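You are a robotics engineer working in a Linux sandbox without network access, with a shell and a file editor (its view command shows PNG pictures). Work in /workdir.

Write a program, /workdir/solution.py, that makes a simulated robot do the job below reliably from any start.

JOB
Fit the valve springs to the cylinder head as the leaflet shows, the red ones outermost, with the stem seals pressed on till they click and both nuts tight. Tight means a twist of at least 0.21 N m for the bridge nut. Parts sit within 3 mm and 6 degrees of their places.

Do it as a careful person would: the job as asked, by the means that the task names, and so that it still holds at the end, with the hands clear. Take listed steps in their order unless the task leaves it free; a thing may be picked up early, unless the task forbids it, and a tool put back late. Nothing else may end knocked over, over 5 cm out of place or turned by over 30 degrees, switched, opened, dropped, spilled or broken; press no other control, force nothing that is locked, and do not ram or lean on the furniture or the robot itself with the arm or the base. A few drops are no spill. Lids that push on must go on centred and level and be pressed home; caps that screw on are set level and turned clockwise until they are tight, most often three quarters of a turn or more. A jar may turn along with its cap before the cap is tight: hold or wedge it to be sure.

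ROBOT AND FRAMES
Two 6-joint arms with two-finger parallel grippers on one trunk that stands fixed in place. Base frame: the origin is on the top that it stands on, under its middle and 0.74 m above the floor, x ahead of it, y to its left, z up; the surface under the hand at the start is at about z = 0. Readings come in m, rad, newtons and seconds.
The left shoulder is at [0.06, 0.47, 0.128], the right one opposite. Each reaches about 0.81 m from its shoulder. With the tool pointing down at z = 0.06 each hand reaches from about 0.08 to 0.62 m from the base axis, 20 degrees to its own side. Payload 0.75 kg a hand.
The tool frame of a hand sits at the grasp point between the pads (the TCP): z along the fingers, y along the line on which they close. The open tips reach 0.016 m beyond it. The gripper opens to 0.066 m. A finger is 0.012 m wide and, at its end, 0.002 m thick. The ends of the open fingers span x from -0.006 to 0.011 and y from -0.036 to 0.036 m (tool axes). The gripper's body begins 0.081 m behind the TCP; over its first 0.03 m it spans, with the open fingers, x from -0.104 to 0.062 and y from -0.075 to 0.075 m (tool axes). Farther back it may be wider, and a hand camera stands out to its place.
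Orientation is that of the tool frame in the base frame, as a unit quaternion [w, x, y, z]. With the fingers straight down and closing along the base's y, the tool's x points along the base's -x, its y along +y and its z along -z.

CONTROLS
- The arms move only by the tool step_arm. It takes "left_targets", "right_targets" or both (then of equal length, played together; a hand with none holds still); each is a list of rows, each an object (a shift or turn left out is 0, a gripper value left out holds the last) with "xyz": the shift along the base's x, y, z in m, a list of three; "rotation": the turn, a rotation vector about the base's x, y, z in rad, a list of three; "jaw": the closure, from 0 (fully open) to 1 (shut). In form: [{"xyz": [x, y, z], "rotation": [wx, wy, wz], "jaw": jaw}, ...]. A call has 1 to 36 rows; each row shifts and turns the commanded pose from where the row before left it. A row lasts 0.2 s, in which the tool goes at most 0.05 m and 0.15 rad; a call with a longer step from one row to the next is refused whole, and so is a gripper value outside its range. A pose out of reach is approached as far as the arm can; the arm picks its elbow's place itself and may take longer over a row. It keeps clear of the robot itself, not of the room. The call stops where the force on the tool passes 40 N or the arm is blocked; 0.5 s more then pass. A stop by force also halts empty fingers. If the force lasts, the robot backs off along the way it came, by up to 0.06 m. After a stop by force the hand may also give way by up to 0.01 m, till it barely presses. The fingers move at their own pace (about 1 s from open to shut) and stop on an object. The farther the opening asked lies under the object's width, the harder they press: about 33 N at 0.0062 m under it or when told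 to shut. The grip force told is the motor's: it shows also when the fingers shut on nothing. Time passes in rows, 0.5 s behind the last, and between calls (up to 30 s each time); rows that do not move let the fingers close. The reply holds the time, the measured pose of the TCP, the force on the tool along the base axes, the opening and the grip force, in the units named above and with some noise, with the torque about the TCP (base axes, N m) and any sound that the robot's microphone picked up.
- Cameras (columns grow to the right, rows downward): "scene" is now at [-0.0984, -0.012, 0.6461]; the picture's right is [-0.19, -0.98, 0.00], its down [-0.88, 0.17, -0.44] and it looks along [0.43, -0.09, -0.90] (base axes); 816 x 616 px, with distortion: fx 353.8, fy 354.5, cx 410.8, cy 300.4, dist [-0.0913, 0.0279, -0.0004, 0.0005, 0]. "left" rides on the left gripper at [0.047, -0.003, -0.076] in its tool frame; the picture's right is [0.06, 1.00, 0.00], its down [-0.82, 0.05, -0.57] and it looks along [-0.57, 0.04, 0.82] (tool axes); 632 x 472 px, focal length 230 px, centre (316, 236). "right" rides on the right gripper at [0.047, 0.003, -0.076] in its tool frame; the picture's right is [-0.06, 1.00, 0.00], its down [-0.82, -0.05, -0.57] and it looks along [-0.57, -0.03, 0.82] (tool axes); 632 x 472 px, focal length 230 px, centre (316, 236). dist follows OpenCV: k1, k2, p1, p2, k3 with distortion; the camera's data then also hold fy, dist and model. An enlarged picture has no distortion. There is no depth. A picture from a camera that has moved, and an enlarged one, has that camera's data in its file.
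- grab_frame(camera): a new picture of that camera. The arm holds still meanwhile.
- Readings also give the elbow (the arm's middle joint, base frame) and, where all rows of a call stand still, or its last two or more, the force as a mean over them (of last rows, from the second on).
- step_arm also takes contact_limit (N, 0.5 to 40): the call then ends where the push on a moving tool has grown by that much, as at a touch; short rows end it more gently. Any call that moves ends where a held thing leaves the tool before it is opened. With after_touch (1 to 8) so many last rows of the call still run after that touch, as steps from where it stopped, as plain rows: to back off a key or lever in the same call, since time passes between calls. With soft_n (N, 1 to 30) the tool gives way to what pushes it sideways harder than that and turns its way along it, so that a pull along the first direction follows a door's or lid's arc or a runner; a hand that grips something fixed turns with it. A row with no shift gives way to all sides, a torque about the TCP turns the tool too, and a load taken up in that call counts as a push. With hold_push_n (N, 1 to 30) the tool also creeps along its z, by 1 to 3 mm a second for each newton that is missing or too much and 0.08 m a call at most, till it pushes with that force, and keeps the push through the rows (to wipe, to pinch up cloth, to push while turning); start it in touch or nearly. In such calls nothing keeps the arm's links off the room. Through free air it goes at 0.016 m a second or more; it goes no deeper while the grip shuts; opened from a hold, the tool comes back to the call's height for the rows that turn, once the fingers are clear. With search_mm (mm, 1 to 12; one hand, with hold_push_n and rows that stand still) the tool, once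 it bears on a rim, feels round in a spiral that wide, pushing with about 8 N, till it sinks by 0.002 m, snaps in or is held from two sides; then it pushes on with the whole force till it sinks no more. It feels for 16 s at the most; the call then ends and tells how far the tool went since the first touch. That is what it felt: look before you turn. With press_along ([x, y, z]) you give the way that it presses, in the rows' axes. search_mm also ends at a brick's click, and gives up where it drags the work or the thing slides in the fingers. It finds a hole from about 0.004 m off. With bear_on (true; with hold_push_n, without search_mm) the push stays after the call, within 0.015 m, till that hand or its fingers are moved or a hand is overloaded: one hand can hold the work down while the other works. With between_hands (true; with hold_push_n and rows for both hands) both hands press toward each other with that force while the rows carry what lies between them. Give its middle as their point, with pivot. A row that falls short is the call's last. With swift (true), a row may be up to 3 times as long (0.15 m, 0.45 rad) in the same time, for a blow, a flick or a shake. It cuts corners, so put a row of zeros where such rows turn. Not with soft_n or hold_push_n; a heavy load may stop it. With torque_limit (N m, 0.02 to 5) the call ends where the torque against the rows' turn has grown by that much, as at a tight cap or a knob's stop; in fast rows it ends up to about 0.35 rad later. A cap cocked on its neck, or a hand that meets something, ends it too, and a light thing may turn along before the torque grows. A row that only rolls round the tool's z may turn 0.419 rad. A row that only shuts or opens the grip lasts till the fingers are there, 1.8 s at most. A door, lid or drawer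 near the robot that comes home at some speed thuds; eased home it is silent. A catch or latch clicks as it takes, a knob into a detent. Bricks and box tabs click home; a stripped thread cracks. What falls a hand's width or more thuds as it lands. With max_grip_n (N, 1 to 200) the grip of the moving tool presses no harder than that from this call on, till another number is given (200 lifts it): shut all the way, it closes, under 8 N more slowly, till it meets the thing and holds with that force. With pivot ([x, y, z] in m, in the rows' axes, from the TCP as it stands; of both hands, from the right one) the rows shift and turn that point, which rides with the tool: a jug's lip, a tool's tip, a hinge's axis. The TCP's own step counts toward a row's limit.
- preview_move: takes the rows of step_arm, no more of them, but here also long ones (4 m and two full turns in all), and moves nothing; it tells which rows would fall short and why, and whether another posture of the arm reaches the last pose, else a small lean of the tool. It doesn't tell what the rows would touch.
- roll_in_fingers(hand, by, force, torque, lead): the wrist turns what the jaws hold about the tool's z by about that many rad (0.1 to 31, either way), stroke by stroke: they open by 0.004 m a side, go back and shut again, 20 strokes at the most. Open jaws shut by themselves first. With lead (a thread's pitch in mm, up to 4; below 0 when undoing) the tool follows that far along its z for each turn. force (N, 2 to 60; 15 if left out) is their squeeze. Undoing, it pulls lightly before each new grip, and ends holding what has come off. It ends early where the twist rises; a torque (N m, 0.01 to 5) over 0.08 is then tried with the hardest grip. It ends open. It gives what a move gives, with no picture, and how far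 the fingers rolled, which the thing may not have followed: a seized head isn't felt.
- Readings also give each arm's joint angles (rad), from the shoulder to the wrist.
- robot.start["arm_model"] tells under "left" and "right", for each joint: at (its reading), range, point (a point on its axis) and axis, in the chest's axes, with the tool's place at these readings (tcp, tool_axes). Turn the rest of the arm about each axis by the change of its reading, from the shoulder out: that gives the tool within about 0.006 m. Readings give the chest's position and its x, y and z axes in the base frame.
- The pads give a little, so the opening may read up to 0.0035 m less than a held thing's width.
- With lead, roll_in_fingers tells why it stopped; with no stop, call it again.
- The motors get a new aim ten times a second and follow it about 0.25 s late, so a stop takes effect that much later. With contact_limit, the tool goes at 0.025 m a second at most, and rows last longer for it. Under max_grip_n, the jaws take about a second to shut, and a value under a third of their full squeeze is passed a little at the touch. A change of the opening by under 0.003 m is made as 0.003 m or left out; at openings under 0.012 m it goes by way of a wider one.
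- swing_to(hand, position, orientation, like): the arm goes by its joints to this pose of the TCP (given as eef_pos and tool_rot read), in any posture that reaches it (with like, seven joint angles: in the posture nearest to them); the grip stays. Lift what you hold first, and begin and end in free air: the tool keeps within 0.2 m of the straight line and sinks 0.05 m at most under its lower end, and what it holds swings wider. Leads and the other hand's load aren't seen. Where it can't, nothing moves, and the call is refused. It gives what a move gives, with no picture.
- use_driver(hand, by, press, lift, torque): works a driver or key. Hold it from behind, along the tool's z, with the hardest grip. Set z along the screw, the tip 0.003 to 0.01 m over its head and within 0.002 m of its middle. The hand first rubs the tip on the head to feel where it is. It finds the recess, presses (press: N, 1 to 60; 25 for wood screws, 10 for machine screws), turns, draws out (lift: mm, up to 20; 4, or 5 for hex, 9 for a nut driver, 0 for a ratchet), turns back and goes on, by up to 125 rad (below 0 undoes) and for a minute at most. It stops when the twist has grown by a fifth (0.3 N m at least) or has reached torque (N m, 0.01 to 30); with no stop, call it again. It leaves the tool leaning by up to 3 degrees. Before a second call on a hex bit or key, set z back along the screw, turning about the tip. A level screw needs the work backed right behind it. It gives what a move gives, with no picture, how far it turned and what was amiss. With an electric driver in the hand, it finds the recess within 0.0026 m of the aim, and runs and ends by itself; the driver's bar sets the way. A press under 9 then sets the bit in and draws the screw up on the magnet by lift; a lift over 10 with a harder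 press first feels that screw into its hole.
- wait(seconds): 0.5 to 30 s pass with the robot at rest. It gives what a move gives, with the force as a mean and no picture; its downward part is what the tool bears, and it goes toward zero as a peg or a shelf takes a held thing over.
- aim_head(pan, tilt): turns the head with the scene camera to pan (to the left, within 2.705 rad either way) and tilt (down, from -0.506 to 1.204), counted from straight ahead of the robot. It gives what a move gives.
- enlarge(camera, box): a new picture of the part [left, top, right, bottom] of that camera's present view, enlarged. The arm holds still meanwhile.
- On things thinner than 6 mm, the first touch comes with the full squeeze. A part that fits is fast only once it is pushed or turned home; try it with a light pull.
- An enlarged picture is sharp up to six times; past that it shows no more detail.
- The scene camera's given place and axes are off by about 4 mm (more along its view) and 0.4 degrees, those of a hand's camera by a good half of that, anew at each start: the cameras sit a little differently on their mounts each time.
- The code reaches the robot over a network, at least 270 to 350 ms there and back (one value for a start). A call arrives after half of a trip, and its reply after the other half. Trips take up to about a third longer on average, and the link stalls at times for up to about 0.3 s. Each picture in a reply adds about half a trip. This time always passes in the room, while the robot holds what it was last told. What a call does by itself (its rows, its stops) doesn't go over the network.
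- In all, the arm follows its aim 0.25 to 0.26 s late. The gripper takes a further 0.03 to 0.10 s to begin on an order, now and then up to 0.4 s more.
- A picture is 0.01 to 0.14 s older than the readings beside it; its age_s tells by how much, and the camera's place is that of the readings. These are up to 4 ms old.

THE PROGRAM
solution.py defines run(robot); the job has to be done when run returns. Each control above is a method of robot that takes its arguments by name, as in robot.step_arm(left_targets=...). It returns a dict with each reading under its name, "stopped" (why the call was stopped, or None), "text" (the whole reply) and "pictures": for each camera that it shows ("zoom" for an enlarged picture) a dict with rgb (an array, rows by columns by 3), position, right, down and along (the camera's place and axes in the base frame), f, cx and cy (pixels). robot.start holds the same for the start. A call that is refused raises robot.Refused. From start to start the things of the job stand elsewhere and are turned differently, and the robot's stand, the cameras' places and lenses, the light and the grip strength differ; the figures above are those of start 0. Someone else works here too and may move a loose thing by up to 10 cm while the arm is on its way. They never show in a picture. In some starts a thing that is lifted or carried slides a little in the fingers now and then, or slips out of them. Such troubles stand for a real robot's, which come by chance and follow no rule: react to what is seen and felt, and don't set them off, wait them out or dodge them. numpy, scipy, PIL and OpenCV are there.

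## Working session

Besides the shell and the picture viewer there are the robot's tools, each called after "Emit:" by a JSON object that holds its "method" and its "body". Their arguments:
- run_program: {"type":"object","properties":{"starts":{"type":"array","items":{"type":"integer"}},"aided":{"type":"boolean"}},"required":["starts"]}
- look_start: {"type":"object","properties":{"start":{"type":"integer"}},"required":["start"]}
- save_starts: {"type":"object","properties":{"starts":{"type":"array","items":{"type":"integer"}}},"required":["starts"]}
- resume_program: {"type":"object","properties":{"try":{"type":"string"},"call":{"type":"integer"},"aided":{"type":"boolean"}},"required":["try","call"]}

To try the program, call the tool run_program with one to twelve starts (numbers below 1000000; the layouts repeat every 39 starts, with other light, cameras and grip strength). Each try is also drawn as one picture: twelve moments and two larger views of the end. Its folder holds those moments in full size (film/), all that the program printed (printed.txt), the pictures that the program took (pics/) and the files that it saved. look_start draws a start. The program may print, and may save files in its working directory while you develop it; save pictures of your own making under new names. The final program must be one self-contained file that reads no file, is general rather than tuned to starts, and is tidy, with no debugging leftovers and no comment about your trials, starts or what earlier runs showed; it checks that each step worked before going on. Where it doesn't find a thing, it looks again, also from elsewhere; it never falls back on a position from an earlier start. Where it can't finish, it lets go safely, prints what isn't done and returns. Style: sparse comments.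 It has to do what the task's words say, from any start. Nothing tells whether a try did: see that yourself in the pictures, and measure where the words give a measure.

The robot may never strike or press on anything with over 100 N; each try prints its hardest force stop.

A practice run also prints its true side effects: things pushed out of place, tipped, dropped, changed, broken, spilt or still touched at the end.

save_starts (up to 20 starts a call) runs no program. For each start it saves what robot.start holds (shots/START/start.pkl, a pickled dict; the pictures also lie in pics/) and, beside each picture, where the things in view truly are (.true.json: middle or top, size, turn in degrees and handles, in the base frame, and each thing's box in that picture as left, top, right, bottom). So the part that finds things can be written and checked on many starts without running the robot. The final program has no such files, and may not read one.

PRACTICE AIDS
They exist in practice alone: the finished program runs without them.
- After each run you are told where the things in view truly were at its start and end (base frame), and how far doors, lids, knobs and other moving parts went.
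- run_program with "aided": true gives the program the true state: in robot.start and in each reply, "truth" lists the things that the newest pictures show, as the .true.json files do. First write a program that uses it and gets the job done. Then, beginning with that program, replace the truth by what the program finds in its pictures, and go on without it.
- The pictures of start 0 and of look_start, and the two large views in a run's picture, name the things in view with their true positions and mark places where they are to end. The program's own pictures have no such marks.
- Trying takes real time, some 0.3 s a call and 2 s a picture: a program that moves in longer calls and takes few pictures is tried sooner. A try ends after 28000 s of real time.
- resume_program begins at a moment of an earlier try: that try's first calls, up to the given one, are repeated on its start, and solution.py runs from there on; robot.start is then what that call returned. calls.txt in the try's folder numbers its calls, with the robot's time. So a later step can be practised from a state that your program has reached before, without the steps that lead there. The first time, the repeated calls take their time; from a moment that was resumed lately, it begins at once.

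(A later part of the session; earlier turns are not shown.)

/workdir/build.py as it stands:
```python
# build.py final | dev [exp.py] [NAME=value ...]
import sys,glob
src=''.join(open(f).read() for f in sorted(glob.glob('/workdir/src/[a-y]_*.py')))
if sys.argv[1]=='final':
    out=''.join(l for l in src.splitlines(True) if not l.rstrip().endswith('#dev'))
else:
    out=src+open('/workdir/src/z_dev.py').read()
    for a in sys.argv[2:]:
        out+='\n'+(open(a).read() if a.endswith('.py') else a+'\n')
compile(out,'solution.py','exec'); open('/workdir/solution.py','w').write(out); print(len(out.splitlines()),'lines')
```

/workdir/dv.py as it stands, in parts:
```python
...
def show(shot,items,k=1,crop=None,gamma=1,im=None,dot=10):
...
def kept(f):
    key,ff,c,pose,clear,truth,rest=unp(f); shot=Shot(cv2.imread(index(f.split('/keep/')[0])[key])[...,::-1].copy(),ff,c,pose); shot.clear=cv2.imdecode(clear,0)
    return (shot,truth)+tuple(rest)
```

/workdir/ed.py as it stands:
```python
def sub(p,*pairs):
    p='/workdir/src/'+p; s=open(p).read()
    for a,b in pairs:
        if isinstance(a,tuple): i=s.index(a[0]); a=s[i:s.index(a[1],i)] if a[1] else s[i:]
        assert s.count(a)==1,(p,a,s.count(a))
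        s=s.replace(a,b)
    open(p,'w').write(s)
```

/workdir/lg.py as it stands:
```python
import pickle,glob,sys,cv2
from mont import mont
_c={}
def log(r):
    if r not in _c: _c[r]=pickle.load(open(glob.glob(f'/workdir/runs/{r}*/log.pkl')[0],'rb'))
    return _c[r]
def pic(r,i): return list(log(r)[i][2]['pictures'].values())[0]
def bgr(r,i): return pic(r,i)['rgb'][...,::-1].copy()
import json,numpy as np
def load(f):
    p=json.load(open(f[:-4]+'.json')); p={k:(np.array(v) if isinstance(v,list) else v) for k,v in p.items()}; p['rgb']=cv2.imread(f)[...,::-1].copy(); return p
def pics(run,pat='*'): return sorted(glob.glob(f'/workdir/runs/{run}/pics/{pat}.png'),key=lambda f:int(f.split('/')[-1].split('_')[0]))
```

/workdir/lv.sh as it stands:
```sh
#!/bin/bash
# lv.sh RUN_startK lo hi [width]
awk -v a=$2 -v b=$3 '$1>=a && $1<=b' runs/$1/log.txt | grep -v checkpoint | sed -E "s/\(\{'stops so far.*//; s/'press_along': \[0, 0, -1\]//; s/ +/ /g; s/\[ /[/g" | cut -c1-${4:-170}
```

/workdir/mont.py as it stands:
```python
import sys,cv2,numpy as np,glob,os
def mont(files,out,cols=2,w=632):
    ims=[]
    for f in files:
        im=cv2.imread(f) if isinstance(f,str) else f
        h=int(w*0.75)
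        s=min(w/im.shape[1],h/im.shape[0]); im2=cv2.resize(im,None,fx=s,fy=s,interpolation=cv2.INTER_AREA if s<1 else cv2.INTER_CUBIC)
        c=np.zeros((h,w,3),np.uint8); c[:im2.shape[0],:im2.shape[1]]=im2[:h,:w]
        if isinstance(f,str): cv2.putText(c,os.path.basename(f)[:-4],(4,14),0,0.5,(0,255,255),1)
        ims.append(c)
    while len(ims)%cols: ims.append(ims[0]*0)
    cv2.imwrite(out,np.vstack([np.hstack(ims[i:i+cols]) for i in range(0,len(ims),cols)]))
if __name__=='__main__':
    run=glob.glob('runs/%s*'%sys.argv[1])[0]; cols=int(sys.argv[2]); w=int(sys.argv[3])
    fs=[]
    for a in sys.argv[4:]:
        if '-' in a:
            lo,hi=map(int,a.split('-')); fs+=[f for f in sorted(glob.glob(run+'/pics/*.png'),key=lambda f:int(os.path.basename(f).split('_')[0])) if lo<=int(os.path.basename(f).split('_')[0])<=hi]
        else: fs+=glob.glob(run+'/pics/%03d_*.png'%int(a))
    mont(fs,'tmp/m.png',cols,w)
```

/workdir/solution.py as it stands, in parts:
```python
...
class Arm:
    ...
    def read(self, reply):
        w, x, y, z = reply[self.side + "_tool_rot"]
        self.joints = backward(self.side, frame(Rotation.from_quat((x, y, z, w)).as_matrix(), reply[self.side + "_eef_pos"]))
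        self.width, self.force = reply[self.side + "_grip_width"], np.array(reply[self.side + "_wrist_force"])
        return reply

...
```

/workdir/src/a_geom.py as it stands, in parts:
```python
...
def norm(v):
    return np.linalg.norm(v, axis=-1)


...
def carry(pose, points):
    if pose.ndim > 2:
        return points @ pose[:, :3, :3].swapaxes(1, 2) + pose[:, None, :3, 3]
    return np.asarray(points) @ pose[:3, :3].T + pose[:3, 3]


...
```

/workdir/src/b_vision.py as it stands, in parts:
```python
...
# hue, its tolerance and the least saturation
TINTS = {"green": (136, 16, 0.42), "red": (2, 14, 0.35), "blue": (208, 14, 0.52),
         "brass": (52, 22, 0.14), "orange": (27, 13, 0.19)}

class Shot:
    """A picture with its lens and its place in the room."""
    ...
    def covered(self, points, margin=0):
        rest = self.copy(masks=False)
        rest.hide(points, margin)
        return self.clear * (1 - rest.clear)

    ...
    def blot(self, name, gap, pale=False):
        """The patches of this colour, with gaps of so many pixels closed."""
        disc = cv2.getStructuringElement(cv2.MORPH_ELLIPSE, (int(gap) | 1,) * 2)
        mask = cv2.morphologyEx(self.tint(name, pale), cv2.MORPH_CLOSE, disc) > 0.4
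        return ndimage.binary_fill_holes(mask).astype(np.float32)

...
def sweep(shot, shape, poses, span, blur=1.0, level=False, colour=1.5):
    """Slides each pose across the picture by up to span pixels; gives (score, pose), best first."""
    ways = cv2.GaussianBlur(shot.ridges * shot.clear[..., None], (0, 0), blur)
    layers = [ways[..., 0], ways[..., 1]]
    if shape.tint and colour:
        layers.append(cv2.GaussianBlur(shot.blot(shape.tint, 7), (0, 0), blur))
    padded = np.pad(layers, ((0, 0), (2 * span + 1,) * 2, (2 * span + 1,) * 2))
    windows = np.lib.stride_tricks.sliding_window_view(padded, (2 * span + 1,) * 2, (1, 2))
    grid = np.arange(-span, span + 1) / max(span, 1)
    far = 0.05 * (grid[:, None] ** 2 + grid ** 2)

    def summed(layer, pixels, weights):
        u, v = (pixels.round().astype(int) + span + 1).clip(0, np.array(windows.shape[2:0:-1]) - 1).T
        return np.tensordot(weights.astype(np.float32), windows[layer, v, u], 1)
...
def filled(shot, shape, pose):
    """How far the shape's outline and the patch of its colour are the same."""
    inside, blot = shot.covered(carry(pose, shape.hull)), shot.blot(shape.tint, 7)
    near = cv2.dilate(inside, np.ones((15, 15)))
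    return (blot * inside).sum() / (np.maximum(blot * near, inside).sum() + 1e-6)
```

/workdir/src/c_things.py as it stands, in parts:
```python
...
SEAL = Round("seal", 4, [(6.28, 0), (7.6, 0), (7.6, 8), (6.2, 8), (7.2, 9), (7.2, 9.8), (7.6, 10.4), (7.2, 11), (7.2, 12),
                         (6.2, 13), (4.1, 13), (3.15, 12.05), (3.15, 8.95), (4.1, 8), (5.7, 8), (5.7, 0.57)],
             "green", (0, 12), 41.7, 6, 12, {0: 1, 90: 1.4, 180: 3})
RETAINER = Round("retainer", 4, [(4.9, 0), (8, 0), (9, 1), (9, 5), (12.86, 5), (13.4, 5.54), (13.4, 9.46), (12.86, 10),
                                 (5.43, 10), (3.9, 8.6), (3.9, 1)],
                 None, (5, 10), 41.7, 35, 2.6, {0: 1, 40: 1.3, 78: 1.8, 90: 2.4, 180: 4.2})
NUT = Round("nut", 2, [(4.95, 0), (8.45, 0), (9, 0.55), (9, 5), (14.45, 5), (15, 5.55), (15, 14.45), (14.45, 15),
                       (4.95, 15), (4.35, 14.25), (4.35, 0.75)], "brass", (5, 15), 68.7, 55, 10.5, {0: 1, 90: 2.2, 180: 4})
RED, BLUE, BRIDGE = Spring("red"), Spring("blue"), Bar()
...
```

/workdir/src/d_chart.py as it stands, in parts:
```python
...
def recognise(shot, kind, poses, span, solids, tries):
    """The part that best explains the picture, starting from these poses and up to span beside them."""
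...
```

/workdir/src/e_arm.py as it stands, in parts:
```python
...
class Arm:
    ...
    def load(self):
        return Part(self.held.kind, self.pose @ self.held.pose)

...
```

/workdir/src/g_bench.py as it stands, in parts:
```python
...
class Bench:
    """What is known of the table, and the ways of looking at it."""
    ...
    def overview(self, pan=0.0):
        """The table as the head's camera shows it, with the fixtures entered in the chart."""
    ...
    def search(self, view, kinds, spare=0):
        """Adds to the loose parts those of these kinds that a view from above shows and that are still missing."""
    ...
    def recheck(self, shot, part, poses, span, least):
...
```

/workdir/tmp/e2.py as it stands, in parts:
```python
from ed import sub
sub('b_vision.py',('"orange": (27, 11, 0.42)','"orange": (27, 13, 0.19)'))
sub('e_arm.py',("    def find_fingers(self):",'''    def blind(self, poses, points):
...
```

```bash
cd /workdir && cat > tmp/s2.py <<'E'
from dv import *
R=[r for r in pickle.load(open('tmp/seals.pkl','rb')) if r[1] and r[2]>0.25]
V=[]
for r in R:
    s=Shot(r[5],r[7],r[8],r[9]); s.clear=r[6]; V.append((s,r[10]))
ins=[];out=[]
for s,p in V:
    hsv=cv2.cvtColor(cv2.GaussianBlur(s.rgb.astype('f4'),(0,0),0.8)+5,cv2.COLOR_RGB2HSV); m=s.covered(carry(p,SEAL.hull))>0
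    ins.append(np.percentile(hsv[m],(25,50,75),axis=0)); o=(cv2.dilate(m.astype('u1'),np.ones((21,21)))>0)&~(cv2.dilate(m.astype('u1'),np.ones((5,5)))>0)&(s.clear>0); out.append(np.percentile(hsv[o],(25,50,75),axis=0))
for n,a in (('in',ins),('out',out)):
    a=np.array(a); print(n,'median hue',np.percentile(a[:,1,0],(2,10,50,90,98)),'sat',np.percentile(a[:,1,1],(2,10,50,90,98)),'sat75',np.percentile(a[:,2,1],(2,10,50,90,98)))
ob=Shot.blot
for t in ((136,16,.42),(141,22,.42),(141,22,.36),(141,22,.3),(143,26,.36),(138,22,.3)):
  for pale in (0,1):
    TINTS['green']=t; Shot.blot=lambda s,n,g,pale=pale: ob(s,n,g,pale)
    print(t,pale,np.percentile([filled(s,SEAL.shape,p) for s,p in V],(0,2,5,10,25,50,90)))
E
./py tmp/s2.py
```

```text
in median hue [134.624 141.035 149.832 156.389 160.153] sat [0.344 0.435 0.645 0.716 0.732] sat75 [0.555 0.644 0.742 0.796 0.81 ]
out median hue [ 97.83  146.749 188.327 212.417 279.949] sat [0.009 0.027 0.121 0.224 0.283] sat75 [0.015 0.058 0.24  0.332 0.373]
(136, 16, 0.42) 0 [0.099 0.224 0.377 0.458 0.61  0.749 0.859]
(136, 16, 0.42) 1 [0.134 0.288 0.509 0.587 0.743 0.839 0.948]
(141, 22, 0.42) 0 [0.204 0.367 0.489 0.587 0.777 0.819 0.912]
(141, 22, 0.42) 1 [0.239 0.731 0.788 0.819 0.851 0.884 0.959]
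(141, 22, 0.36) 0 [0.221 0.508 0.57  0.724 0.803 0.83  0.914]
(141, 22, 0.36) 1 [0.244 0.735 0.767 0.8   0.841 0.868 0.959]
(141, 22, 0.3) 0 [0.231 0.549 0.714 0.749 0.791 0.833 0.929]
(141, 22, 0.3) 1 [0.246 0.702 0.741 0.763 0.803 0.852 0.957]
(143, 26, 0.36) 0 [0.267 0.539 0.59  0.728 0.797 0.824 0.902]
(143, 26, 0.36) 1 [0.308 0.735 0.78  0.797 0.828 0.862 0.956]
(138, 22, 0.3) 0 [0.198 0.553 0.711 0.748 0.791 0.834 0.934]
(138, 22, 0.3) 1 [0.213 0.704 0.732 0.756 0.805 0.856 0.957]
```

```bash
cd /workdir && ls runs | sed 's/_start.*//' | uniq -c | tr '\n' ' '; ls runs/022_start1/pics | head -30 | tr '\n' ' '; ls runs/022_start1 | grep -v "^cp_"; cat lg.py; ls tmp/*.py exp | tr '\n' ' '; head -c 700 runs/022_start1/pics/003*zoom.json
```

```text
      1 003       1 004       1 005       1 006       4 007       1 008       1 009       4 010      12 011       2 012       6 013       2 014       1 015       4 016       1 017       1 018       1 019       1 020       1 021       8 022 000_left.json 000_left.png 000_right.json 000_right.png 000_scene.json 000_scene.png 005_scene.json 005_scene.png 006_zoom.json 006_zoom.png 007_zoom.json 007_zoom.png 008_zoom.json 008_zoom.png 009_zoom.json 009_zoom.png 010_zoom.json 010_zoom.png 011_zoom.json 011_zoom.png 012_zoom.json 012_zoom.png 013_zoom.json 013_zoom.png 014_zoom.json 014_zoom.png 015_zoom.json 015_zoom.png 016_zoom.json 016_zoom.png calls.pkl
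calls.txt
dr
film
film.png
index.pkl
keep
log.txt
pics
printed.txt
solution.py
import pickle,glob,sys,cv2
from mont import mont
_c={}
def log(r):
    if r not in _c: _c[r]=pickle.load(open(glob.glob(f'/workdir/runs/{r}*/log.pkl')[0],'rb'))
    return _c[r]
def pic(r,i): return list(log(r)[i][2]['pictures'].values())[0]
def bgr(r,i): return pic(r,i)['rgb'][...,::-1].copy()
import json,numpy as np
def load(f):
    p=json.load(open(f[:-4]+'.json')); p={k:(np.array(v) if isinstance(v,list) else v) for k,v in p.items()}; p['rgb']=cv2.imread(f)[...,::-1].copy(); return p
def pics(run,pat='*'): return sorted(glob.glob(f'/workdir/runs/{run}/pics/{pat}.png'),key=lambda f:int(f.split('/')[-1].split('_')[0]))
tmp/b1.py tmp/col.py tmp/e1.py tmp/e2.py tmp/e3.py tmp/e4.py tmp/ed1.py tmp/fing.py tmp/fix.py tmp/fr.py tmp/fr2.py tmp/h1.py tmp/hand_t.py tmp/head.py tmp/jo.py tmp/leaf.py tmp/mos.py tmp/parts.py tmp/q.py tmp/s1.py tmp/s2.py tmp/spr_list.py tmp/spr_t.py tmp/spr_t2.py tmp/spr_t3.py tmp/spr_t4.py tmp/spr_t5.py tmp/surv.py tmp/t0.py tmp/t1.py tmp/t10.py tmp/t11.py tmp/t2.py tmp/t3.py tmp/t4.py tmp/t5.py tmp/t6.py tmp/t7.py tmp/t8.py tmp/t9.py  exp: common.py e1.py e2.py e3.py e4.py e5.py e6.py e7.py head: cannot open 'runs/022_start1/pics/003*zoom.json' for reading: No such file or directory
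```

```bash
cd /workdir && cat > ovb.py <<'E'
# overview benchmark: replays the first twelve scene zooms of runs and compares the search with the true places
from dv import *
import dv, multiprocessing as mp
def one(run):
    k=int(run.split('start')[1]); zs=[f for f in pics(run,'*zoom') if abs(load(f)['position'][2]-0.64)<0.08][:12]
    if len(zs)<12 or not os.path.exists('shots/%d'%k): return None
    class R:
        start=pickle.load(open('shots/%d/start.pkl'%k,'rb')); it=iter(zs)
        def aim_head(s,**k): pass
        def grab_frame(s,camera): return s.start
        def enlarge(s,**k): return {'pictures':{'zoom':load(next(s.it))}}
    dv.note=lambda *a:None
    b=Bench(R()); b.park=lambda arm:None; view=b.overview(); b.search(view,(BRIDGE,RED,BLUE,SEAL,NUT,RETAINER))
    T={}
    for f in glob.glob('shots/%d/pics/*.true.json'%k):
        j=json.load(open(f))
        for t in (j if isinstance(j,list) else j['things']): T[t['name'],tuple(np.round(t.get('centre',t.get('middle',[0,0,0])),3))]=t
    out=[]
    for kind in (BRIDGE,RED,BLUE,SEAL,NUT,RETAINER):
        tr=[np.array(c) for (n,c) in T if all(w in n for w in kind.name.split()) and (kind is BRIDGE)==(n=='spring bridge') and 'board' not in n]
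        ps=[p for p in b.loose if p.kind is kind]
        for p in ps: out.append((kind.name,p.merit,min([norm((p.middle-c)[:2]) for c in tr]+[1])*1e3,len(tr)==kind.count))
        out+=[(kind.name,0,999,True)]*(kind.count-len(ps))
    return run,out
if __name__=='__main__':
    runs=[r[5:] for g in sys.argv[1:] for r in sorted(glob.glob('runs/%s*'%g))]
    with mp.Pool(2) as P: R=[r for r in P.map(one,runs,1) if r]
    by={}
    for run,out in R:
        for n,m,e,full in out:
            if e>18: print(run,n,'%.2f'%m,'%.0f'%e,'' if full else '(truth incomplete)')
            else: by.setdefault(n,[]).append(m)
    for n,v in by.items(): print(n,len(v),np.percentile(v,(0,10,50)))
E
head -c 500 shots/1/pics/000_scene.true.json; echo; time ./py ovb.py 022 011
```

```text
{"time_s": 0.0, "things": [{"name": "red valve spring", "centre": [0.426, 0.19, 0.013], "size": [0.026, 0.026, 0.04], "yaw": -90.0, "tilt": 90, "foot_top_z": [-0.003, 0.029], "box": [279, 270, 293, 294]}, {"name": "spring retainer", "centre": [0.478, -0.315, 0.005], "size": [0.027, 0.027, 0.01], "yaw": 137.0, "tilt": 0, "foot_top_z": [0.0, 0.01], "box": [523, 240, 536, 251]}, {"name": "blue valve spring", "centre": [0.356, 0.183, 0.034], "size": [0.026, 0.026, 0.04], "yaw": -107.0, "tilt": 0, "f
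022_start13 retainer 0.10 307 
022_start31 blue spring 0.11 47 
022_start4 retainer 0.09 243 
bridge 8 [0.216 0.387 0.492]
red spring 16 [0.191 0.235 0.295]
blue spring 15 [0.139 0.179 0.241]
seal 32 [0.063 0.148 0.19 ]
nut 16 [0.126 0.131 0.317]
retainer 30 [0.248 0.348 0.422]
real	1m54.679s
user	3m31.600s
sys	0m3.703s
```

```bash
cd /workdir && cat > tmp/e5.py <<'E'
from ed import sub
sub('b_vision.py',('"green": (136, 16, 0.42)','"green": (142, 21, 0.44)'),('"orange": (27, 13, 0.19)','"orange": (27, 12, 0.36)'),
 ("layers.append(cv2.GaussianBlur(shot.blot(shape.tint, 7), (0, 0), blur))","layers.append(cv2.GaussianBlur(shot.blot(shape.tint, 7, True), (0, 0), blur))"),
 ("shot.covered(carry(pose, shape.hull)), shot.blot(shape.tint, 7)","shot.covered(carry(pose, shape.hull)), shot.blot(shape.tint, 7, True)"))
E
./py tmp/e5.py; ./py ovb.py 022; ./py replay.py 022 zoom | grep -v "true t None" | cut -c1-120 | awk '/BAD|merit min/ || $4<0.1 || ($5<0.1 && $5>0)'
```

```text
022_start13 retainer 0.10 307 
022_start31 blue spring 0.12 47 
022_start4 retainer 0.09 243 
bridge 8 [0.235 0.379 0.489]
red spring 16 [0.201 0.238 0.306]
blue spring 15 [0.151 0.215 0.285]
seal 32 [0.209 0.261 0.351]
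nut 16 [0.126 0.131 0.317]
retainer 30 [0.248 0.348 0.422]
0 022/1/0112_046 seal 0.08 [305.9 93.2 28.1] t86 true t 94 err [-1.1 -5.8 -9.9] f1382 BAD
2 022/1/0327_171 red spring 0.04 [427.2 189.5 11.6] t88 true t 90 err [ 1.2 -0.5 -1.4] f751 
3 022/1/0338_178 red spring 0.27 [424.6 191.5 9.8] t90 true t 90 err [-1.4  1.5 -3.2] f1381 BAD
12 022/10/0178_095 seal 0.06 [223.3 73.7 86.6] t6 true t 5 err [-1.7 -1.3  0.6] f1287 
13 022/10/0205_109 seal 0.00 [261.0 401.8 21.9] t6 true t 0 err [28.  -6.2  0.9] f1168 BAD
14 022/10/0212_114 seal 0.05 [237.4 404.8 21.7] t57 true t 0 err [ 4.4 -3.2  0.7] f1108 BAD
15 022/10/0382_203 red spring 0.07 [223.9 123.4 110.9] t180 true t 0 err [-1.1 -2.6 -1.1] f665 
16 022/10/0385_206 red spring 0.01 [225.1 115.4 91.5] t179 true t 0 err [-0.9 -8.6 -0.5] f666 
31 022/13/0170_095 seal 0.25 [411.1 161.1 10.7] t92 true t 90 err [-0.9  2.1  3.7] f1072 BAD
32 022/13/0189_102 seal 0.24 [411.4 160.9 10.5] t91 true t 90 err [-0.6  1.9  3.5] f1072 BAD
33 022/13/0221_119 seal 0.26 [411.3 161.0 11.3] t92 true t 90 err [-0.7  2.   4.3] f1076 BAD
35 022/13/0267_146 seal 0.01 [326.3 24.1 102.6] t1 true t 0 err [ 1.3 -0.9 -0.4] f1251 
36 022/13/0270_149 seal 0.01 [326.3 24.1 85.3] t1 true t 1 err [ 1.3 -0.9 -0.7] f1254 
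37 022/13/0274_152 seal 0.04 [325.7 24.2 85.3] t1 true t 0 err [ 0.7 -0.8 -0.7] f998 
46 022/13/0521_319 retainer 0.03 [544.9 -650.1 3.5] t91 true t 0 err [ 179.9 -285.1   -7.5] f989 BAD
47 022/13/0540_321 retainer 0.03 [641.5 -661.9 20.8] t29 true t 0 err [ 276.5 -296.9    9.8] f1073 BAD
48 022/13/0544_323 retainer 0.03 [543.1 -658.9 -9.5] t50 true t 0 err [ 178.1 -293.9  -20.5] f961 BAD
49 022/13/0551_325 retainer 0.02 [482.9 -654.9 -7.8] t82 true t 0 err [ 117.9 -289.9  -18.8] f980 BAD
50 022/13/0555_330 retainer 0.04 [446.9 -523.7 -16.2] t65 true t 0 err [  81.9 -158.7  -27.2] f1010 BAD
51 022/13/0562_334 retainer 0.05 [684.1 -648.8 -4.0] t88 true t 0 err [ 319.1 -283.8  -15. ] f1269 BAD
52 022/13/0566_336 retainer 0.03 [634.1 -650.3 9.8] t42 true t 0 err [ 269.1 -285.3   -1.2] f1049 BAD
53 022/13/0573_340 retainer 0.03 [484.8 -654.5 -14.0] t86 true t 0 err [ 119.8 -289.5  -25. ] f1041 BAD
54 022/13/0577_342 retainer 0.03 [552.1 -655.1 -9.5] t91 true t 0 err [ 187.1 -290.1  -20.5] f971 BAD
55 022/13/0600_359 retainer 0.08 [324.2 -125.3 124.7] t0 true t 7 err [ 1.2  8.7 -3.3] f1132 BAD
56 022/13/0610_363 retainer 0.09 [324.0 -125.3 126.5] t15 true t 49 err [ 4.  21.7  4.5] f1279 BAD
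57 022/2/0429_262 retainer 0.01 [297.2 -357.5 21.3] t17 true t 0 err [-65.8   7.5  10.3] f958 BAD
58 022/2/0436_265 retainer 0.06 [291.5 -356.0 -11.1] t110 true t 31 err [ 18.5 -66.  -19.1] f955 BAD
59 022/2/0488_289 retainer 0.11 [263.2 -41.4 57.2] t83 true t 0 err [-61.8 -15.4 -54.8] f1060 BAD
60 022/2/0492_292 retainer 0.06 [285.2 -32.2 53.9] t123 true t 0 err [-39.8  -6.2 -58.1] f937 BAD
61 022/2/0496_295 retainer 0.10 [297.4 -43.4 55.2] t144 true t 0 err [-27.6 -17.4 -56.8] f959 BAD
62 022/2/0515_298 retainer 0.11 [256.0 -49.7 35.0] t93 true t 0 err [-69.  -23.7 -77. ] f1044 BAD
63 022/2/0519_301 retainer 0.11 [264.7 -40.6 17.8] t119 true t 0 err [-60.3 -14.6 -94.2] f952 BAD
64 022/2/0523_305 retainer 0.07 [269.5 -39.0 32.7] t95 true t 0 err [-55.5 -13.  -79.3] f944 BAD
65 022/31/0304_179 blue spring 0.29 [410.7 162.2 27.2] t4 true t 0 err [-4.3 -0.8  7.2] f733 BAD
77 022/4/0089_036 seal 0.09 [329.3 -22.4 85.8] t1 true t 1 err [ 4.3  2.6 -0.2] f1299 
88 022/4/0445_280 retainer 0.02 [478.5 -553.5 11.0] t122 true t 32 err [ 150.5 -143.5    3. ] f998 BAD
89 022/4/0464_283 retainer 0.10 [255.0 125.0 75.8] t87 true t 0 err [-70.   -1.  -36.2] f1023 BAD
90 022/4/0468_286 retainer 0.02 [267.4 119.9 49.9] t87 true t 0 err [-57.6  -6.1 -62.1] f937 BAD
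91 022/4/0472_289 retainer 0.11 [251.5 114.4 72.1] t83 true t 0 err [-73.5 -11.6 -39.9] f951 BAD
92 022/4/0477_291 retainer 0.02 [654.3 -547.2 -6.5] t87 true t 32 err [ 326.3 -137.2  -14.5] f1003 BAD
93 022/4/0694_395 nut 0.01 [321.5 -52.9 152.7] t25 true t 4 err [ 7.5 -1.9  4.7] f802 BAD
94 022/4/0708_400 nut 0.01 [330.3 -64.0 147.0] t5 true t 4 err [ 19.3 -14.   -1. ] f814 BAD
95 022/4/0721_405 nut 0.02 [328.6 -59.5 135.5] t18 true t 4 err [ 20.6 -10.5 -12.5] f776 BAD
96 022/4/0733_410 nut 0.03 [329.4 -54.1 147.5] t12 true t 180 err [28.4 -3.1 67.5] f772 BAD
97 022/4/0737_413 nut 0.04 [324.7 -66.9 149.4] t18 true t 180 err [ 23.7 -15.9  69.4] f921 BAD
98 022/4/0742_415 nut 0.05 [325.0 -60.2 138.0] t14 true t 180 err [24.  -9.2 58. ] f1076 BAD
99 022/4/0746_418 nut 0.04 [302.6 -59.4 111.9] t141 true t 180 err [ 1.6 -8.4 31.9] f941 BAD
100 022/4/0752_420 nut 0.06 [328.3 -58.2 146.1] t26 true t 180 err [27.3 -7.2 66.1] f1071 BAD
101 022/4/0756_423 nut 0.06 [342.1 -59.1 109.0] t68 true t 180 err [41.1 -8.1 29. ] f926 BAD
102 022/4/0762_425 nut 0.04 [325.1 -60.1 137.7] t14 true t 180 err [24.1 -9.1 57.7] f1042 BAD
103 022/4/0766_428 nut 0.05 [303.8 -62.4 119.6] t143 true t 180 err [  2.8 -11.4  39.6] f931 BAD
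104 022/4/0772_430 nut 0.05 [325.6 -60.2 138.8] t16 true t 180 err [24.6 -9.2 58.8] f1072 BAD
105 022/4/0776_433 nut 0.04 [302.9 -56.2 103.7] t150 true t 180 err [ 1.9 -5.2 23.7] f931 BAD
106 022/4/0782_435 nut 0.04 [323.0 -61.1 134.9] t24 true t 180 err [ 22.  -10.1  54.9] f1029 BAD
107 022/4/0786_438 nut 0.05 [303.5 -55.3 101.6] t157 true t 180 err [ 2.5 -4.3 21.6] f932 BAD
108 022/4/0791_440 nut 0.05 [323.9 -60.2 137.6] t19 true t 180 err [22.9 -9.2 57.6] f1053 BAD
109 022/4/0795_443 nut 0.05 [303.2 -63.5 120.6] t145 true t 180 err [  2.2 -12.5  40.6] f938 BAD
110 022/4/0801_445 nut 0.05 [324.7 -59.8 138.4] t22 true t 180 err [23.7 -8.8 58.4] f1068 BAD
111 022/4/0805_448 nut 0.05 [345.2 -57.3 102.3] t68 true t 180 err [44.2 -6.3 22.3] f932 BAD
112 022/4/0811_450 nut 0.06 [327.5 -58.7 144.1] t27 true t 180 err [26.5 -7.7 64.1] f1009 BAD
113 022/4/0815_453 nut 0.05 [341.4 -60.1 111.9] t65 true t 180 err [40.4 -9.1 31.9] f934 BAD
114 022/4/0820_455 nut 0.05 [326.0 -60.2 139.6] t15 true t 180 err [25.  -9.2 59.6] f1062 BAD
115 022/4/0824_458 nut 0.05 [303.3 -57.5 104.5] t158 true t 180 err [ 2.3 -6.5 24.5] f939 BAD
116 022/6/0272_152 red spring 0.08 [273.0 24.6 93.2] t1 true t 180 err [-1.  -1.4 -0.8] f653 
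124 022/6/0514_323 nut 0.05 [267.1 63.5 138.7] t15 true t 45 err [-2.9  0.5 -4.3] f889 BAD
seal 299 merit min 0.01 med 0.34 err [-0.2  0.4 -0. ] [2.2 1.8 0.5] tilt 0.6 max 3.8 0.3s
red spring 140 merit min 0.01 med 0.33 err [ 0.3 -0.2 -0.6] [1.7 2.  0.6] tilt 0.4 max 2.6 0.4s
blue spring 101 merit min 0.11 med 0.34 err [ 0.1 -0.  -0.6] [1.8 1.5 0.5] tilt 0.4 max 3.6 0.3s
retainer 228 merit min 0.21 med 0.40 err [0.4 0.4 0.4] [2.4 1.9 0.7] tilt 0.5 max 3.3 0.2s
nut 442 merit min 0.23 med 0.30 err [ 1.   1.6 -0.6] [2.8 2.  0.3] tilt 0.3 max 2.5 0.2s
```

```bash
cd /workdir && ./lv.sh 022_start31 296 312 130 | grep -v "> step"; ./py - <<'E'
from dv import *
f=glob.glob('runs/022_start31/keep/0304*recheck.pkl')[0]
shot,truth,part,poses,span,solids=kept(f); print(part,[(t['centre'],t['tilt']) for t in truth if 'blue' in t['name']])
seen=recognise(shot,BLUE,poses,span,solids,8); print(seen)
mont([show(shot,[(BLUE.detail,seen.pose)],1.3)],'tmp/m.png',1,800)
E
```

```text
 296 553 recheck blue spring 0.26 [325.9 -76.8 91.4] t1 moved [-0.03 0.11 0.11]
 296 553 held [7.72 -0.02 21.39] [-0.39 0.01 -0.92] width 24.1
 296 553 over seat [0.79 0.2 -0.57] tilt 0.8
 299 560 sight head 0.69 7 [-0.19 -0.12 -0.25 -0.01 -0.15 0.01]
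 300 560 recheck blue spring 0.34 [325.9 -77.7 91.0] t0 moved [0.76 -0.69 -1.03]
 300 560 TRUTH blue valve spring [0.326, -0.075, 0.092] tilt 0
 300 560 over seat [0.76 -0.69 -1.03] tilt 0.3
 300 560 ##### advance blue spring 25 attempt 0
 303 566 sight spring board 0.62 13 [-0.53 -0.19 -0.31 -0.06 -0.15 -0.26]
 304 566 recheck blue spring 0.25 [414.9 160.7 19.2] t180 moved [46.28 14.36 -59.54]
 304 566 grip blue spring tilt 180 lean 8 [3.5 0. 11.8] cost 0.0 [0.1 3. inf]
 307 575 recheck blue spring 0.32 [415.3 161.2 20.4] t180 moved [0.44 0.5 1.28]
 310 580 miss [-0.47 -0.17 -0.73 0.62 0.07 -2.88]
 311 582 closed 24.8 force [-0.2 -1. 5. ]
blue spring 0.09 [368.6 146.4 78.7] t4 [([0.326, -0.075, 0.092], 0), ([0.415, 0.163, 0.02], 0)]
blue spring 0.29 [410.7 162.2 27.2] t4
```

View /workdir/tmp/m.png

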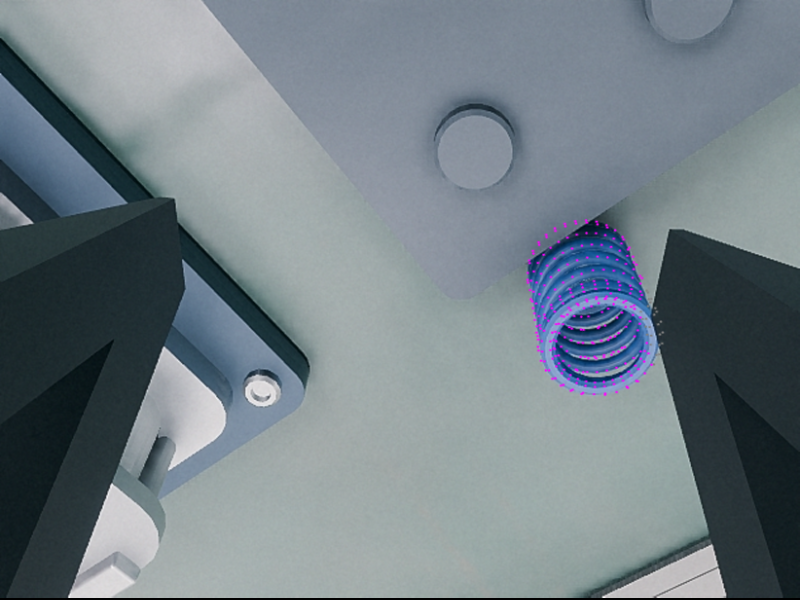

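```bash
cd /workdir && ./py build.py dev && ./py -c "
import ast,sys
ast.parse(open('solution.py').read())
" && (./py -m pyflakes solution.py 2>/dev/null | head)
```

```text
2038 lines
```

Emit:
{"method": "run_program", "body": {"starts": [3,16,17,21,29,30,31,13], "aided": true}}

```text
start 3: the program ran to its end; ended at 1415 s after 737 calls; force stops 0; side effects: none; picture: runs/023_start3/film.png
truly, at the start (base frame, m): red valve spring middle [0.318, 0.171, 0.02], turned -116.0 degrees; spring retainer middle [0.226, -0.248, 0.008], turned 123.0 degrees; blue valve spring middle [0.397, 0.292, 0.013], turned 91.0 degrees; spring retainer middle [0.417, -0.17, 0.005], turned -18.0 degrees; blue valve spring middle [0.32, 0.264, 0.034], turned -90.0 degrees; spring retainer middle [0.316, -0.239, 0.019], turned 107.0 degrees; red valve spring middle [0.243, 0.155, 0.019], turned -9.0 degrees; spring retainer middle [0.258, -0.438, 0.019], turned 143.0 degrees; spring bridge middle [0.411, -0.369, 0.015], turned -78.0 degrees; stem seal middle [0.347, 0.374, 0.021], turned 14.0 degrees; stem seal middle [0.217, 0.41, 0.007], turned 112.0 degrees; stem seal middle [0.223, 0.266, 0.007], turned 96.0 degrees; stem seal middle [0.267, 0.296, 0.021], turned 63.0 degrees; bridge nut middle [0.207, -0.456, 0.008], turned -95.0 degrees; bridge nut middle [0.326, -0.371, 0.022], turned 12.0 degrees; retainer board middle [0.315, -0.315, 0.011], turned -90.0 degrees
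truly, at the end (base frame, m): red valve spring middle [0.276, -0.075, 0.092], turned -124.0 degrees; spring retainer middle [0.276, -0.075, 0.112], turned -174.0 degrees; blue valve spring middle [0.275, 0.026, 0.092], turned 29.0 degrees; spring retainer middle [0.275, -0.024, 0.112], turned -13.0 degrees; blue valve spring middle [0.276, -0.025, 0.092], turned -106.0 degrees; spring retainer middle [0.276, 0.076, 0.112], turned 124.0 degrees; red valve spring middle [0.275, 0.076, 0.092], turned 29.0 degrees; spring retainer middle [0.275, 0.025, 0.112], turned -170.0 degrees; spring bridge middle [0.275, 0.001, 0.122], turned -90.0 degrees; bridge nut middle [0.275, -0.113, 0.134], turned -84.0 degrees; bridge nut middle [0.275, 0.113, 0.134], turned 28.0 degrees; retainer board middle [0.315, -0.315, 0.011], turned -90.0 degrees; spring board middle [0.29, 0.29, 0.01], turned -90.0 degrees
All parts are fitted and both nuts are tight.

start 16: the program ran to its end; ended at 1449 s after 730 calls; force stops 0; side effects: none; picture: runs/023_start16/film.png
truly, at the start (base frame, m): red valve spring middle [0.431, 0.169, 0.013], turned 102.0 degrees; spring retainer middle [0.479, -0.453, 0.005], turned -176.0 degrees; blue valve spring middle [0.314, 0.391, 0.013], turned -16.0 degrees; spring retainer middle [0.338, -0.306, 0.019], turned -6.0 degrees; blue valve spring middle [0.346, 0.222, 0.034], turned 69.0 degrees; spring retainer middle [0.248, -0.488, 0.005], turned -47.0 degrees; red valve spring middle [0.25, 0.199, 0.013], turned 93.0 degrees; spring retainer middle [0.261, -0.273, 0.005], turned -6.0 degrees; spring bridge middle [0.412, -0.363, 0.019], turned -95.0 degrees; stem seal middle [0.388, 0.304, 0.021], turned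 -139.0 degrees; stem seal middle [0.336, 0.266, 0.021], turned -33.0 degrees; stem seal middle [0.267, 0.263, 0.007], turned 65.0 degrees; stem seal middle [0.349, 0.32, 0.021], turned -18.0 degrees; bridge nut middle [0.26, -0.375, 0.015], turned 98.0 degrees; bridge nut middle [0.347, -0.44, 0.022], turned 94.0 degrees; spring board middle [0.34, 0.24, 0.01], turned -90.0 degrees
truly, at the end (base frame, m): red valve spring middle [0.325, 0.025, 0.092], turned -4.0 degrees; spring retainer middle [0.325, -0.125, 0.112], turned -114.0 degrees; blue valve spring middle [0.325, -0.024, 0.092], turned -30.0 degrees; blue valve spring middle [0.326, -0.075, 0.092], turned 62.0 degrees; red valve spring middle [0.325, -0.125, 0.092], turned -60.0 degrees; spring retainer middle [0.326, 0.026, 0.112], turned 26.0 degrees; spring bridge middle [0.325, -0.051, 0.122], turned -90.0 degrees; stem seal middle [0.325, -0.125, 0.085], turned -18.0 degrees; stem seal middle [0.325, 0.025, 0.085], turned -14.0 degrees; bridge nut middle [0.325, 0.063, 0.135], turned 79.0 degrees; bridge nut middle [0.325, -0.163, 0.142], turned 104.0 degrees; retainer board middle [0.357, -0.358, 0.011], turned -95.0 degrees; spring board middle [0.34, 0.24, 0.01], turned -90.0 degrees
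Stopped: a nut does not sit right.
Not done: 1 x nut not fitted, 2 x nut not tight.

start 17: the program ran to its end; ended at 856 s after 486 calls; force stops 10, the hardest at 65 N; side effects: none; picture: runs/023_start17/film.png
truly, at the start (base frame, m): red valve spring middle [0.156, 0.163, 0.013], turned 89.0 degrees; spring retainer middle [0.247, -0.284, 0.019], turned -55.0 degrees; blue valve spring middle [0.167, 0.38, 0.013], turned 40.0 degrees; spring retainer middle [0.168, -0.306, 0.005], turned -4.0 degrees; blue valve spring middle [0.271, 0.243, 0.034], turned -157.0 degrees; spring retainer middle [0.204, -0.507, 0.012], turned 172.0 degrees; red valve spring middle [0.141, 0.296, 0.013], turned 87.0 degrees; spring retainer middle [0.376, -0.258, 0.005], turned 5.0 degrees; spring bridge middle [0.367, -0.399, 0.017], turned -2.0 degrees; stem seal middle [0.228, 0.207, 0.021], turned -86.0 degrees; stem seal middle [0.229, 0.262, 0.021], turned -15.0 degrees; stem seal middle [0.331, 0.193, 0.007], turned -132.0 degrees; stem seal middle [0.23, 0.14, 0.021], turned 56.0 degrees; bridge nut middle [0.213, -0.45, 0.022], turned -90.0 degrees; bridge nut middle [0.38, -0.459, 0.008], turned -106.0 degrees; retainer board middle [0.265, -0.365, 0.011], turned -90.0 degrees
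truly, at the end (base frame, m): red valve spring middle [0.225, 0.025, 0.092], turned -122.0 degrees; spring retainer middle [0.226, 0.025, 0.112], turned -28.0 degrees; blue valve spring middle [0.225, -0.025, 0.092], turned 45.0 degrees; spring retainer middle [0.226, -0.025, 0.112], turned 70.0 degrees; blue valve spring middle [0.225, -0.075, 0.092], turned 177.0 degrees; spring retainer middle [0.204, -0.507, 0.012], turned 172.0 degrees; red valve spring middle [0.225, -0.125, 0.092], turned 105.0 degrees; spring retainer middle [0.226, -0.075, 0.112], turned 19.0 degrees; spring bridge middle [0.367, -0.399, 0.017], turned -2.0 degrees; stem seal middle [0.225, -0.125, 0.085], turned -129.0 degrees; stem seal middle [0.225, -0.075, 0.085], turned -42.0 degrees; stem seal middle [0.225, 0.025, 0.085], turned 1.0 degrees; stem seal middle [0.225, -0.025, 0.085], turned 29.0 degrees; bridge nut middle [0.213, -0.45, 0.022], turned -90.0 degrees; bridge nut middle [0.38, -0.459, 0.008], turned -106.0 degrees; retainer board middle [0.265, -0.365, 0.011], turned -90.0 degrees
Stopped: the right arm was stopped: stopped in row 6 (right hand): the force on the tool passed its limit at 62 N (the readings are from after the stop); the commanded pose is now the measured one.
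Not done: 1 x retainer not fitted, 1 x bridge not fitted, 2 x nut not fitted, 2 x nut not tight.

start 21: the program ran to its end; ended at 1503 s after 783 calls; force stops 0; side effects: none; picture: runs/023_start21/film.png
truly, at the start (base frame, m): red valve spring middle [0.365, 0.244, 0.034], turned -94.0 degrees; spring retainer middle [0.375, -0.25, 0.019], turned -144.0 degrees; blue valve spring middle [0.341, 0.339, 0.02], turned 16.0 degrees; spring retainer middle [0.313, -0.225, 0.008], turned 27.0 degrees; blue valve spring middle [0.33, 0.19, 0.034], turned 35.0 degrees; spring retainer middle [0.387, -0.364, 0.019], turned -106.0 degrees; red valve spring middle [0.405, 0.193, 0.02], turned -11.0 degrees; spring retainer middle [0.386, -0.311, 0.019], turned -158.0 degrees; spring bridge middle [0.48, -0.418, 0.015], turned -74.0 degrees; stem seal middle [0.396, 0.331, 0.007], turned 179.0 degrees; stem seal middle [0.409, 0.258, 0.007], turned -39.0 degrees; stem seal middle [0.249, 0.296, 0.007], turned 36.0 degrees; stem seal middle [0.29, 0.214, 0.021], turned -112.0 degrees; bridge nut middle [0.246, -0.454, 0.008], turned 98.0 degrees; bridge nut middle [0.283, -0.344, 0.01], turned -83.0 degrees; retainer board middle [0.375, -0.373, 0.011], turned -93.0 degrees
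truly, at the end (base frame, m): red valve spring middle [0.325, -0.124, 0.092], turned -155.0 degrees; spring retainer middle [0.325, -0.025, 0.112], turned -114.0 degrees; blue valve spring middle [0.325, -0.025, 0.092], turned -20.0 degrees; spring retainer middle [0.325, -0.124, 0.112], turned 96.0 degrees; blue valve spring middle [0.325, -0.075, 0.092], turned 43.0 degrees; spring retainer middle [0.325, 0.026, 0.112], turned -58.0 degrees; red valve spring middle [0.325, 0.025, 0.092], turned -30.0 degrees; spring retainer middle [0.325, -0.074, 0.112], turned -128.0 degrees; spring bridge middle [0.325, -0.05, 0.122], turned 90.0 degrees; bridge nut middle [0.325, 0.063, 0.134], turned 93.0 degrees; bridge nut middle [0.325, -0.163, 0.134], turned -95.0 degrees; retainer board middle [0.375, -0.373, 0.011], turned -93.0 degrees; spring board middle [0.333, 0.22, 0.01], turned -94.0 degrees
All parts are fitted and both nuts are tight.

start 29: the program ran to its end; ended at 1510 s after 805 calls; force stops 0; side effects: none; picture: runs/023_start29/film.png
truly, at the start (base frame, m): red valve spring middle [0.388, 0.306, 0.013], turned 97.0 degrees; spring retainer middle [0.3, -0.313, 0.019], turned 57.0 degrees; blue valve spring middle [0.32, 0.418, 0.034], turned -90.0 degrees; spring retainer middle [0.269, -0.19, 0.019], turned 81.0 degrees; blue valve spring middle [0.194, 0.334, 0.013], turned 91.0 degrees; spring retainer middle [0.251, -0.131, 0.005], turned -114.0 degrees; red valve spring middle [0.265, 0.482, 0.013], turned 0.0 degrees; spring retainer middle [0.339, -0.248, 0.019], turned 98.0 degrees; spring bridge middle [0.388, -0.288, 0.019], turned -96.0 degrees; stem seal middle [0.295, 0.294, 0.021], turned -141.0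 degrees; stem seal middle [0.389, 0.411, 0.007], turned -51.0 degrees; stem seal middle [0.235, 0.223, 0.007], turned -131.0 degrees; stem seal middle [0.221, 0.421, 0.007], turned -154.0 degrees; bridge nut middle [0.312, -0.425, 0.015], turned 5.0 degrees; bridge nut middle [0.23, -0.317, 0.008], turned -176.0 degrees; retainer board middle [0.333, -0.282, 0.011], turned -96.0 degrees
truly, at the end (base frame, m): red valve spring middle [0.275, -0.026, 0.092], turned -74.0 degrees; spring retainer middle [0.275, 0.025, 0.112], turned 107.0 degrees; blue valve spring middle [0.275, 0.024, 0.092], turned -138.0 degrees; spring retainer middle [0.275, 0.076, 0.112], turned 95.0 degrees; blue valve spring middle [0.275, 0.076, 0.092], turned 73.0 degrees; spring retainer middle [0.275, 0.126, 0.112], turned -55.0 degrees; red valve spring middle [0.275, 0.126, 0.092], turned -75.0 degrees; spring retainer middle [0.275, -0.025, 0.112], turned 114.0 degrees; spring bridge middle [0.275, 0.049, 0.122], turned -90.0 degrees; bridge nut middle [0.275, -0.063, 0.138], turned 122.0 degrees; bridge nut middle [0.275, 0.163, 0.135], turned 83.0 degrees; spring board middle [0.29, 0.34, 0.01], turned -90.0 degrees; retainer board middle [0.333, -0.282, 0.011], turned -96.0 degrees
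Stopped: no nut is to be found.
Not done: 1 x nut not fitted, 2 x nut not tight.

start 30: the program ran to its end; ended at 1654 s after 857 calls; force stops 0; side effects: none; picture: runs/023_start30/film.png
truly, at the start (base frame, m): red valve spring middle [0.327, 0.368, 0.013], turned -178.0 degrees; spring retainer middle [0.43, -0.373, 0.005], turned 41.0 degrees; blue valve spring middle [0.194, 0.189, 0.013], turned 86.0 degrees; spring retainer middle [0.209, -0.387, 0.005], turned -38.0 degrees; blue valve spring middle [0.343, 0.214, 0.034], turned -89.0 degrees; spring retainer middle [0.32, -0.382, 0.019], turned -179.0 degrees; red valve spring middle [0.255, 0.379, 0.013], turned -12.0 degrees; spring retainer middle [0.228, -0.307, 0.012], turned 116.0 degrees; spring bridge middle [0.37, -0.365, 0.019], turned -90.0 degrees; stem seal middle [0.298, 0.269, 0.021], turned 95.0 degrees; stem seal middle [0.197, 0.23, 0.007], turned 148.0 degrees; stem seal middle [0.258, 0.25, 0.021], turned 125.0 degrees; stem seal middle [0.269, 0.103, 0.007], turned -124.0 degrees; bridge nut middle [0.205, -0.494, 0.008], turned -75.0 degrees; bridge nut middle [0.282, -0.511, 0.011], turned -5.0 degrees; retainer board middle [0.315, -0.365, 0.011], turned -90.0 degrees
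truly, at the end (base frame, m): red valve spring middle [0.275, 0.025, 0.092], turned 103.0 degrees; blue valve spring middle [0.275, -0.075, 0.092], turned -89.0 degrees; spring retainer middle [0.274, 0.025, 0.112], turned -95.0 degrees; blue valve spring middle [0.275, -0.025, 0.092], turned -106.0 degrees; spring retainer middle [0.275, -0.026, 0.112], turned -129.0 degrees; red valve spring middle [0.275, -0.125, 0.092], turned -106.0 degrees; spring retainer middle [0.276, -0.126, 0.112], turned -112.0 degrees; spring bridge middle [0.275, -0.05, 0.122], turned -90.0 degrees; bridge nut middle [0.275, 0.063, 0.134], turned -142.0 degrees; bridge nut middle [0.275, -0.163, 0.134], turned 20.0 degrees; retainer board middle [0.316, -0.363, 0.011], turned -90.0 degrees; spring board middle [0.29, 0.24, 0.01], turned -90.0 degrees
All parts are fitted and both nuts are tight.

start 31: the program ran to its end; ended at 1449 s after 726 calls; force stops 0; side effects: none; picture: runs/023_start31/film.png
truly, at the start (base frame, m): red valve spring middle [0.37, 0.266, 0.034], turned -90.0 degrees; spring retainer middle [0.324, -0.221, 0.008], turned -32.0 degrees; blue valve spring middle [0.37, 0.318, 0.034], turned -90.0 degrees; spring retainer middle [0.25, -0.46, 0.005], turned -107.0 degrees; blue valve spring middle [0.415, 0.163, 0.02], turned 31.0 degrees; spring retainer middle [0.473, -0.324, 0.005], turned -107.0 degrees; red valve spring middle [0.37, 0.162, 0.034], turned -90.0 degrees; spring retainer middle [0.395, -0.31, 0.019], turned 129.0 degrees; spring bridge middle [0.43, -0.493, 0.019], turned -63.0 degrees; stem seal middle [0.332, 0.289, 0.021], turned -51.0 degrees; stem seal middle [0.284, 0.278, 0.021], turned 110.0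 degrees; stem seal middle [0.267, 0.327, 0.007], turned -2.0 degrees; stem seal middle [0.318, 0.196, 0.021], turned -30.0 degrees; bridge nut middle [0.3, -0.467, 0.022], turned 5.0 degrees; bridge nut middle [0.27, -0.393, 0.01], turned 24.0 degrees; twin head middle [0.325, -0.05, 0.071], turned -90.0 degrees
truly, at the end (base frame, m): red valve spring middle [0.325, 0.026, 0.092], turned -121.0 degrees; spring retainer middle [0.326, -0.124, 0.112], turned 36.0 degrees; blue valve spring middle [0.325, -0.075, 0.092], turned -108.0 degrees; spring retainer middle [0.325, -0.025, 0.112], turned -96.0 degrees; blue valve spring middle [0.325, -0.024, 0.092], turned -23.0 degrees; red valve spring middle [0.325, -0.124, 0.092], turned -75.0 degrees; spring retainer middle [0.326, 0.026, 0.112], turned 161.0 degrees; spring bridge middle [0.325, -0.05, 0.122], turned 90.0 degrees; bridge nut middle [0.325, -0.163, 0.134], turned -8.0 degrees; bridge nut middle [0.325, 0.063, 0.134], turned -74.0 degrees; retainer board middle [0.365, -0.365, 0.011], turned -90.0 degrees; spring board middle [0.34, 0.24, 0.01], turned -90.0 degrees
All parts are fitted and both nuts are tight.

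start 13: the program ran to its end; ended at 1758 s after 880 calls; force stops 0; side effects: none; picture: runs/023_start13/film.png
truly, at the start (base frame, m): red valve spring middle [0.379, 0.28, 0.034], turned -22.0 degrees; spring retainer middle [0.351, -0.22, 0.008], turned 6.0 degrees; blue valve spring middle [0.246, 0.321, 0.013], turned -91.0 degrees; spring retainer middle [0.349, -0.348, 0.019], turned 28.0 degrees; blue valve spring middle [0.371, 0.199, 0.034], turned -90.0 degrees; spring retainer middle [0.268, -0.51, 0.005], turned 4.0 degrees; red valve spring middle [0.327, 0.155, 0.034], turned 8.0 degrees; spring retainer middle [0.451, -0.258, 0.012], turned 109.0 degrees; spring bridge middle [0.476, -0.422, 0.015], turned 64.0 degrees; stem seal middle [0.328, 0.338, 0.007], turned 118.0 degrees; stem seal middle [0.334, 0.271, 0.021], turned -71.0 degrees; stem seal middle [0.412, 0.159, 0.007], turned 84.0 degrees; stem seal middle [0.288, 0.124, 0.021], turned 139.0 degrees; bridge nut middle [0.276, -0.306, 0.014], turned -116.0 degrees; bridge nut middle [0.32, -0.498, 0.022], turned -143.0 degrees; twin head middle [0.325, -0.05, 0.071], turned -90.0 degrees
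truly, at the end (base frame, m): red valve spring middle [0.324, 0.025, 0.092], turned -43.0 degrees; spring retainer middle [0.324, 0.025, 0.112], turned 58.0 degrees; blue valve spring middle [0.325, -0.026, 0.092], turned -106.0 degrees; spring retainer middle [0.324, -0.026, 0.112], turned 60.0 degrees; blue valve spring middle [0.324, -0.075, 0.092], turned -125.0 degrees; red valve spring middle [0.325, -0.125, 0.092], turned -46.0 degrees; spring retainer middle [0.325, -0.124, 0.112], turned -105.0 degrees; spring bridge middle [0.325, -0.051, 0.122], turned 90.0 degrees; stem seal middle [0.325, -0.075, 0.085], turned 152.0 degrees; bridge nut middle [0.325, 0.063, 0.134], turned 95.0 degrees; bridge nut middle [0.325, -0.163, 0.134], turned -140.0 degrees; retainer board middle [0.365, -0.365, 0.011], turned -90.0 degrees; spring board middle [0.341, 0.225, 0.01], turned -90.0 degrees
All parts are fitted and both nuts are tight.
```

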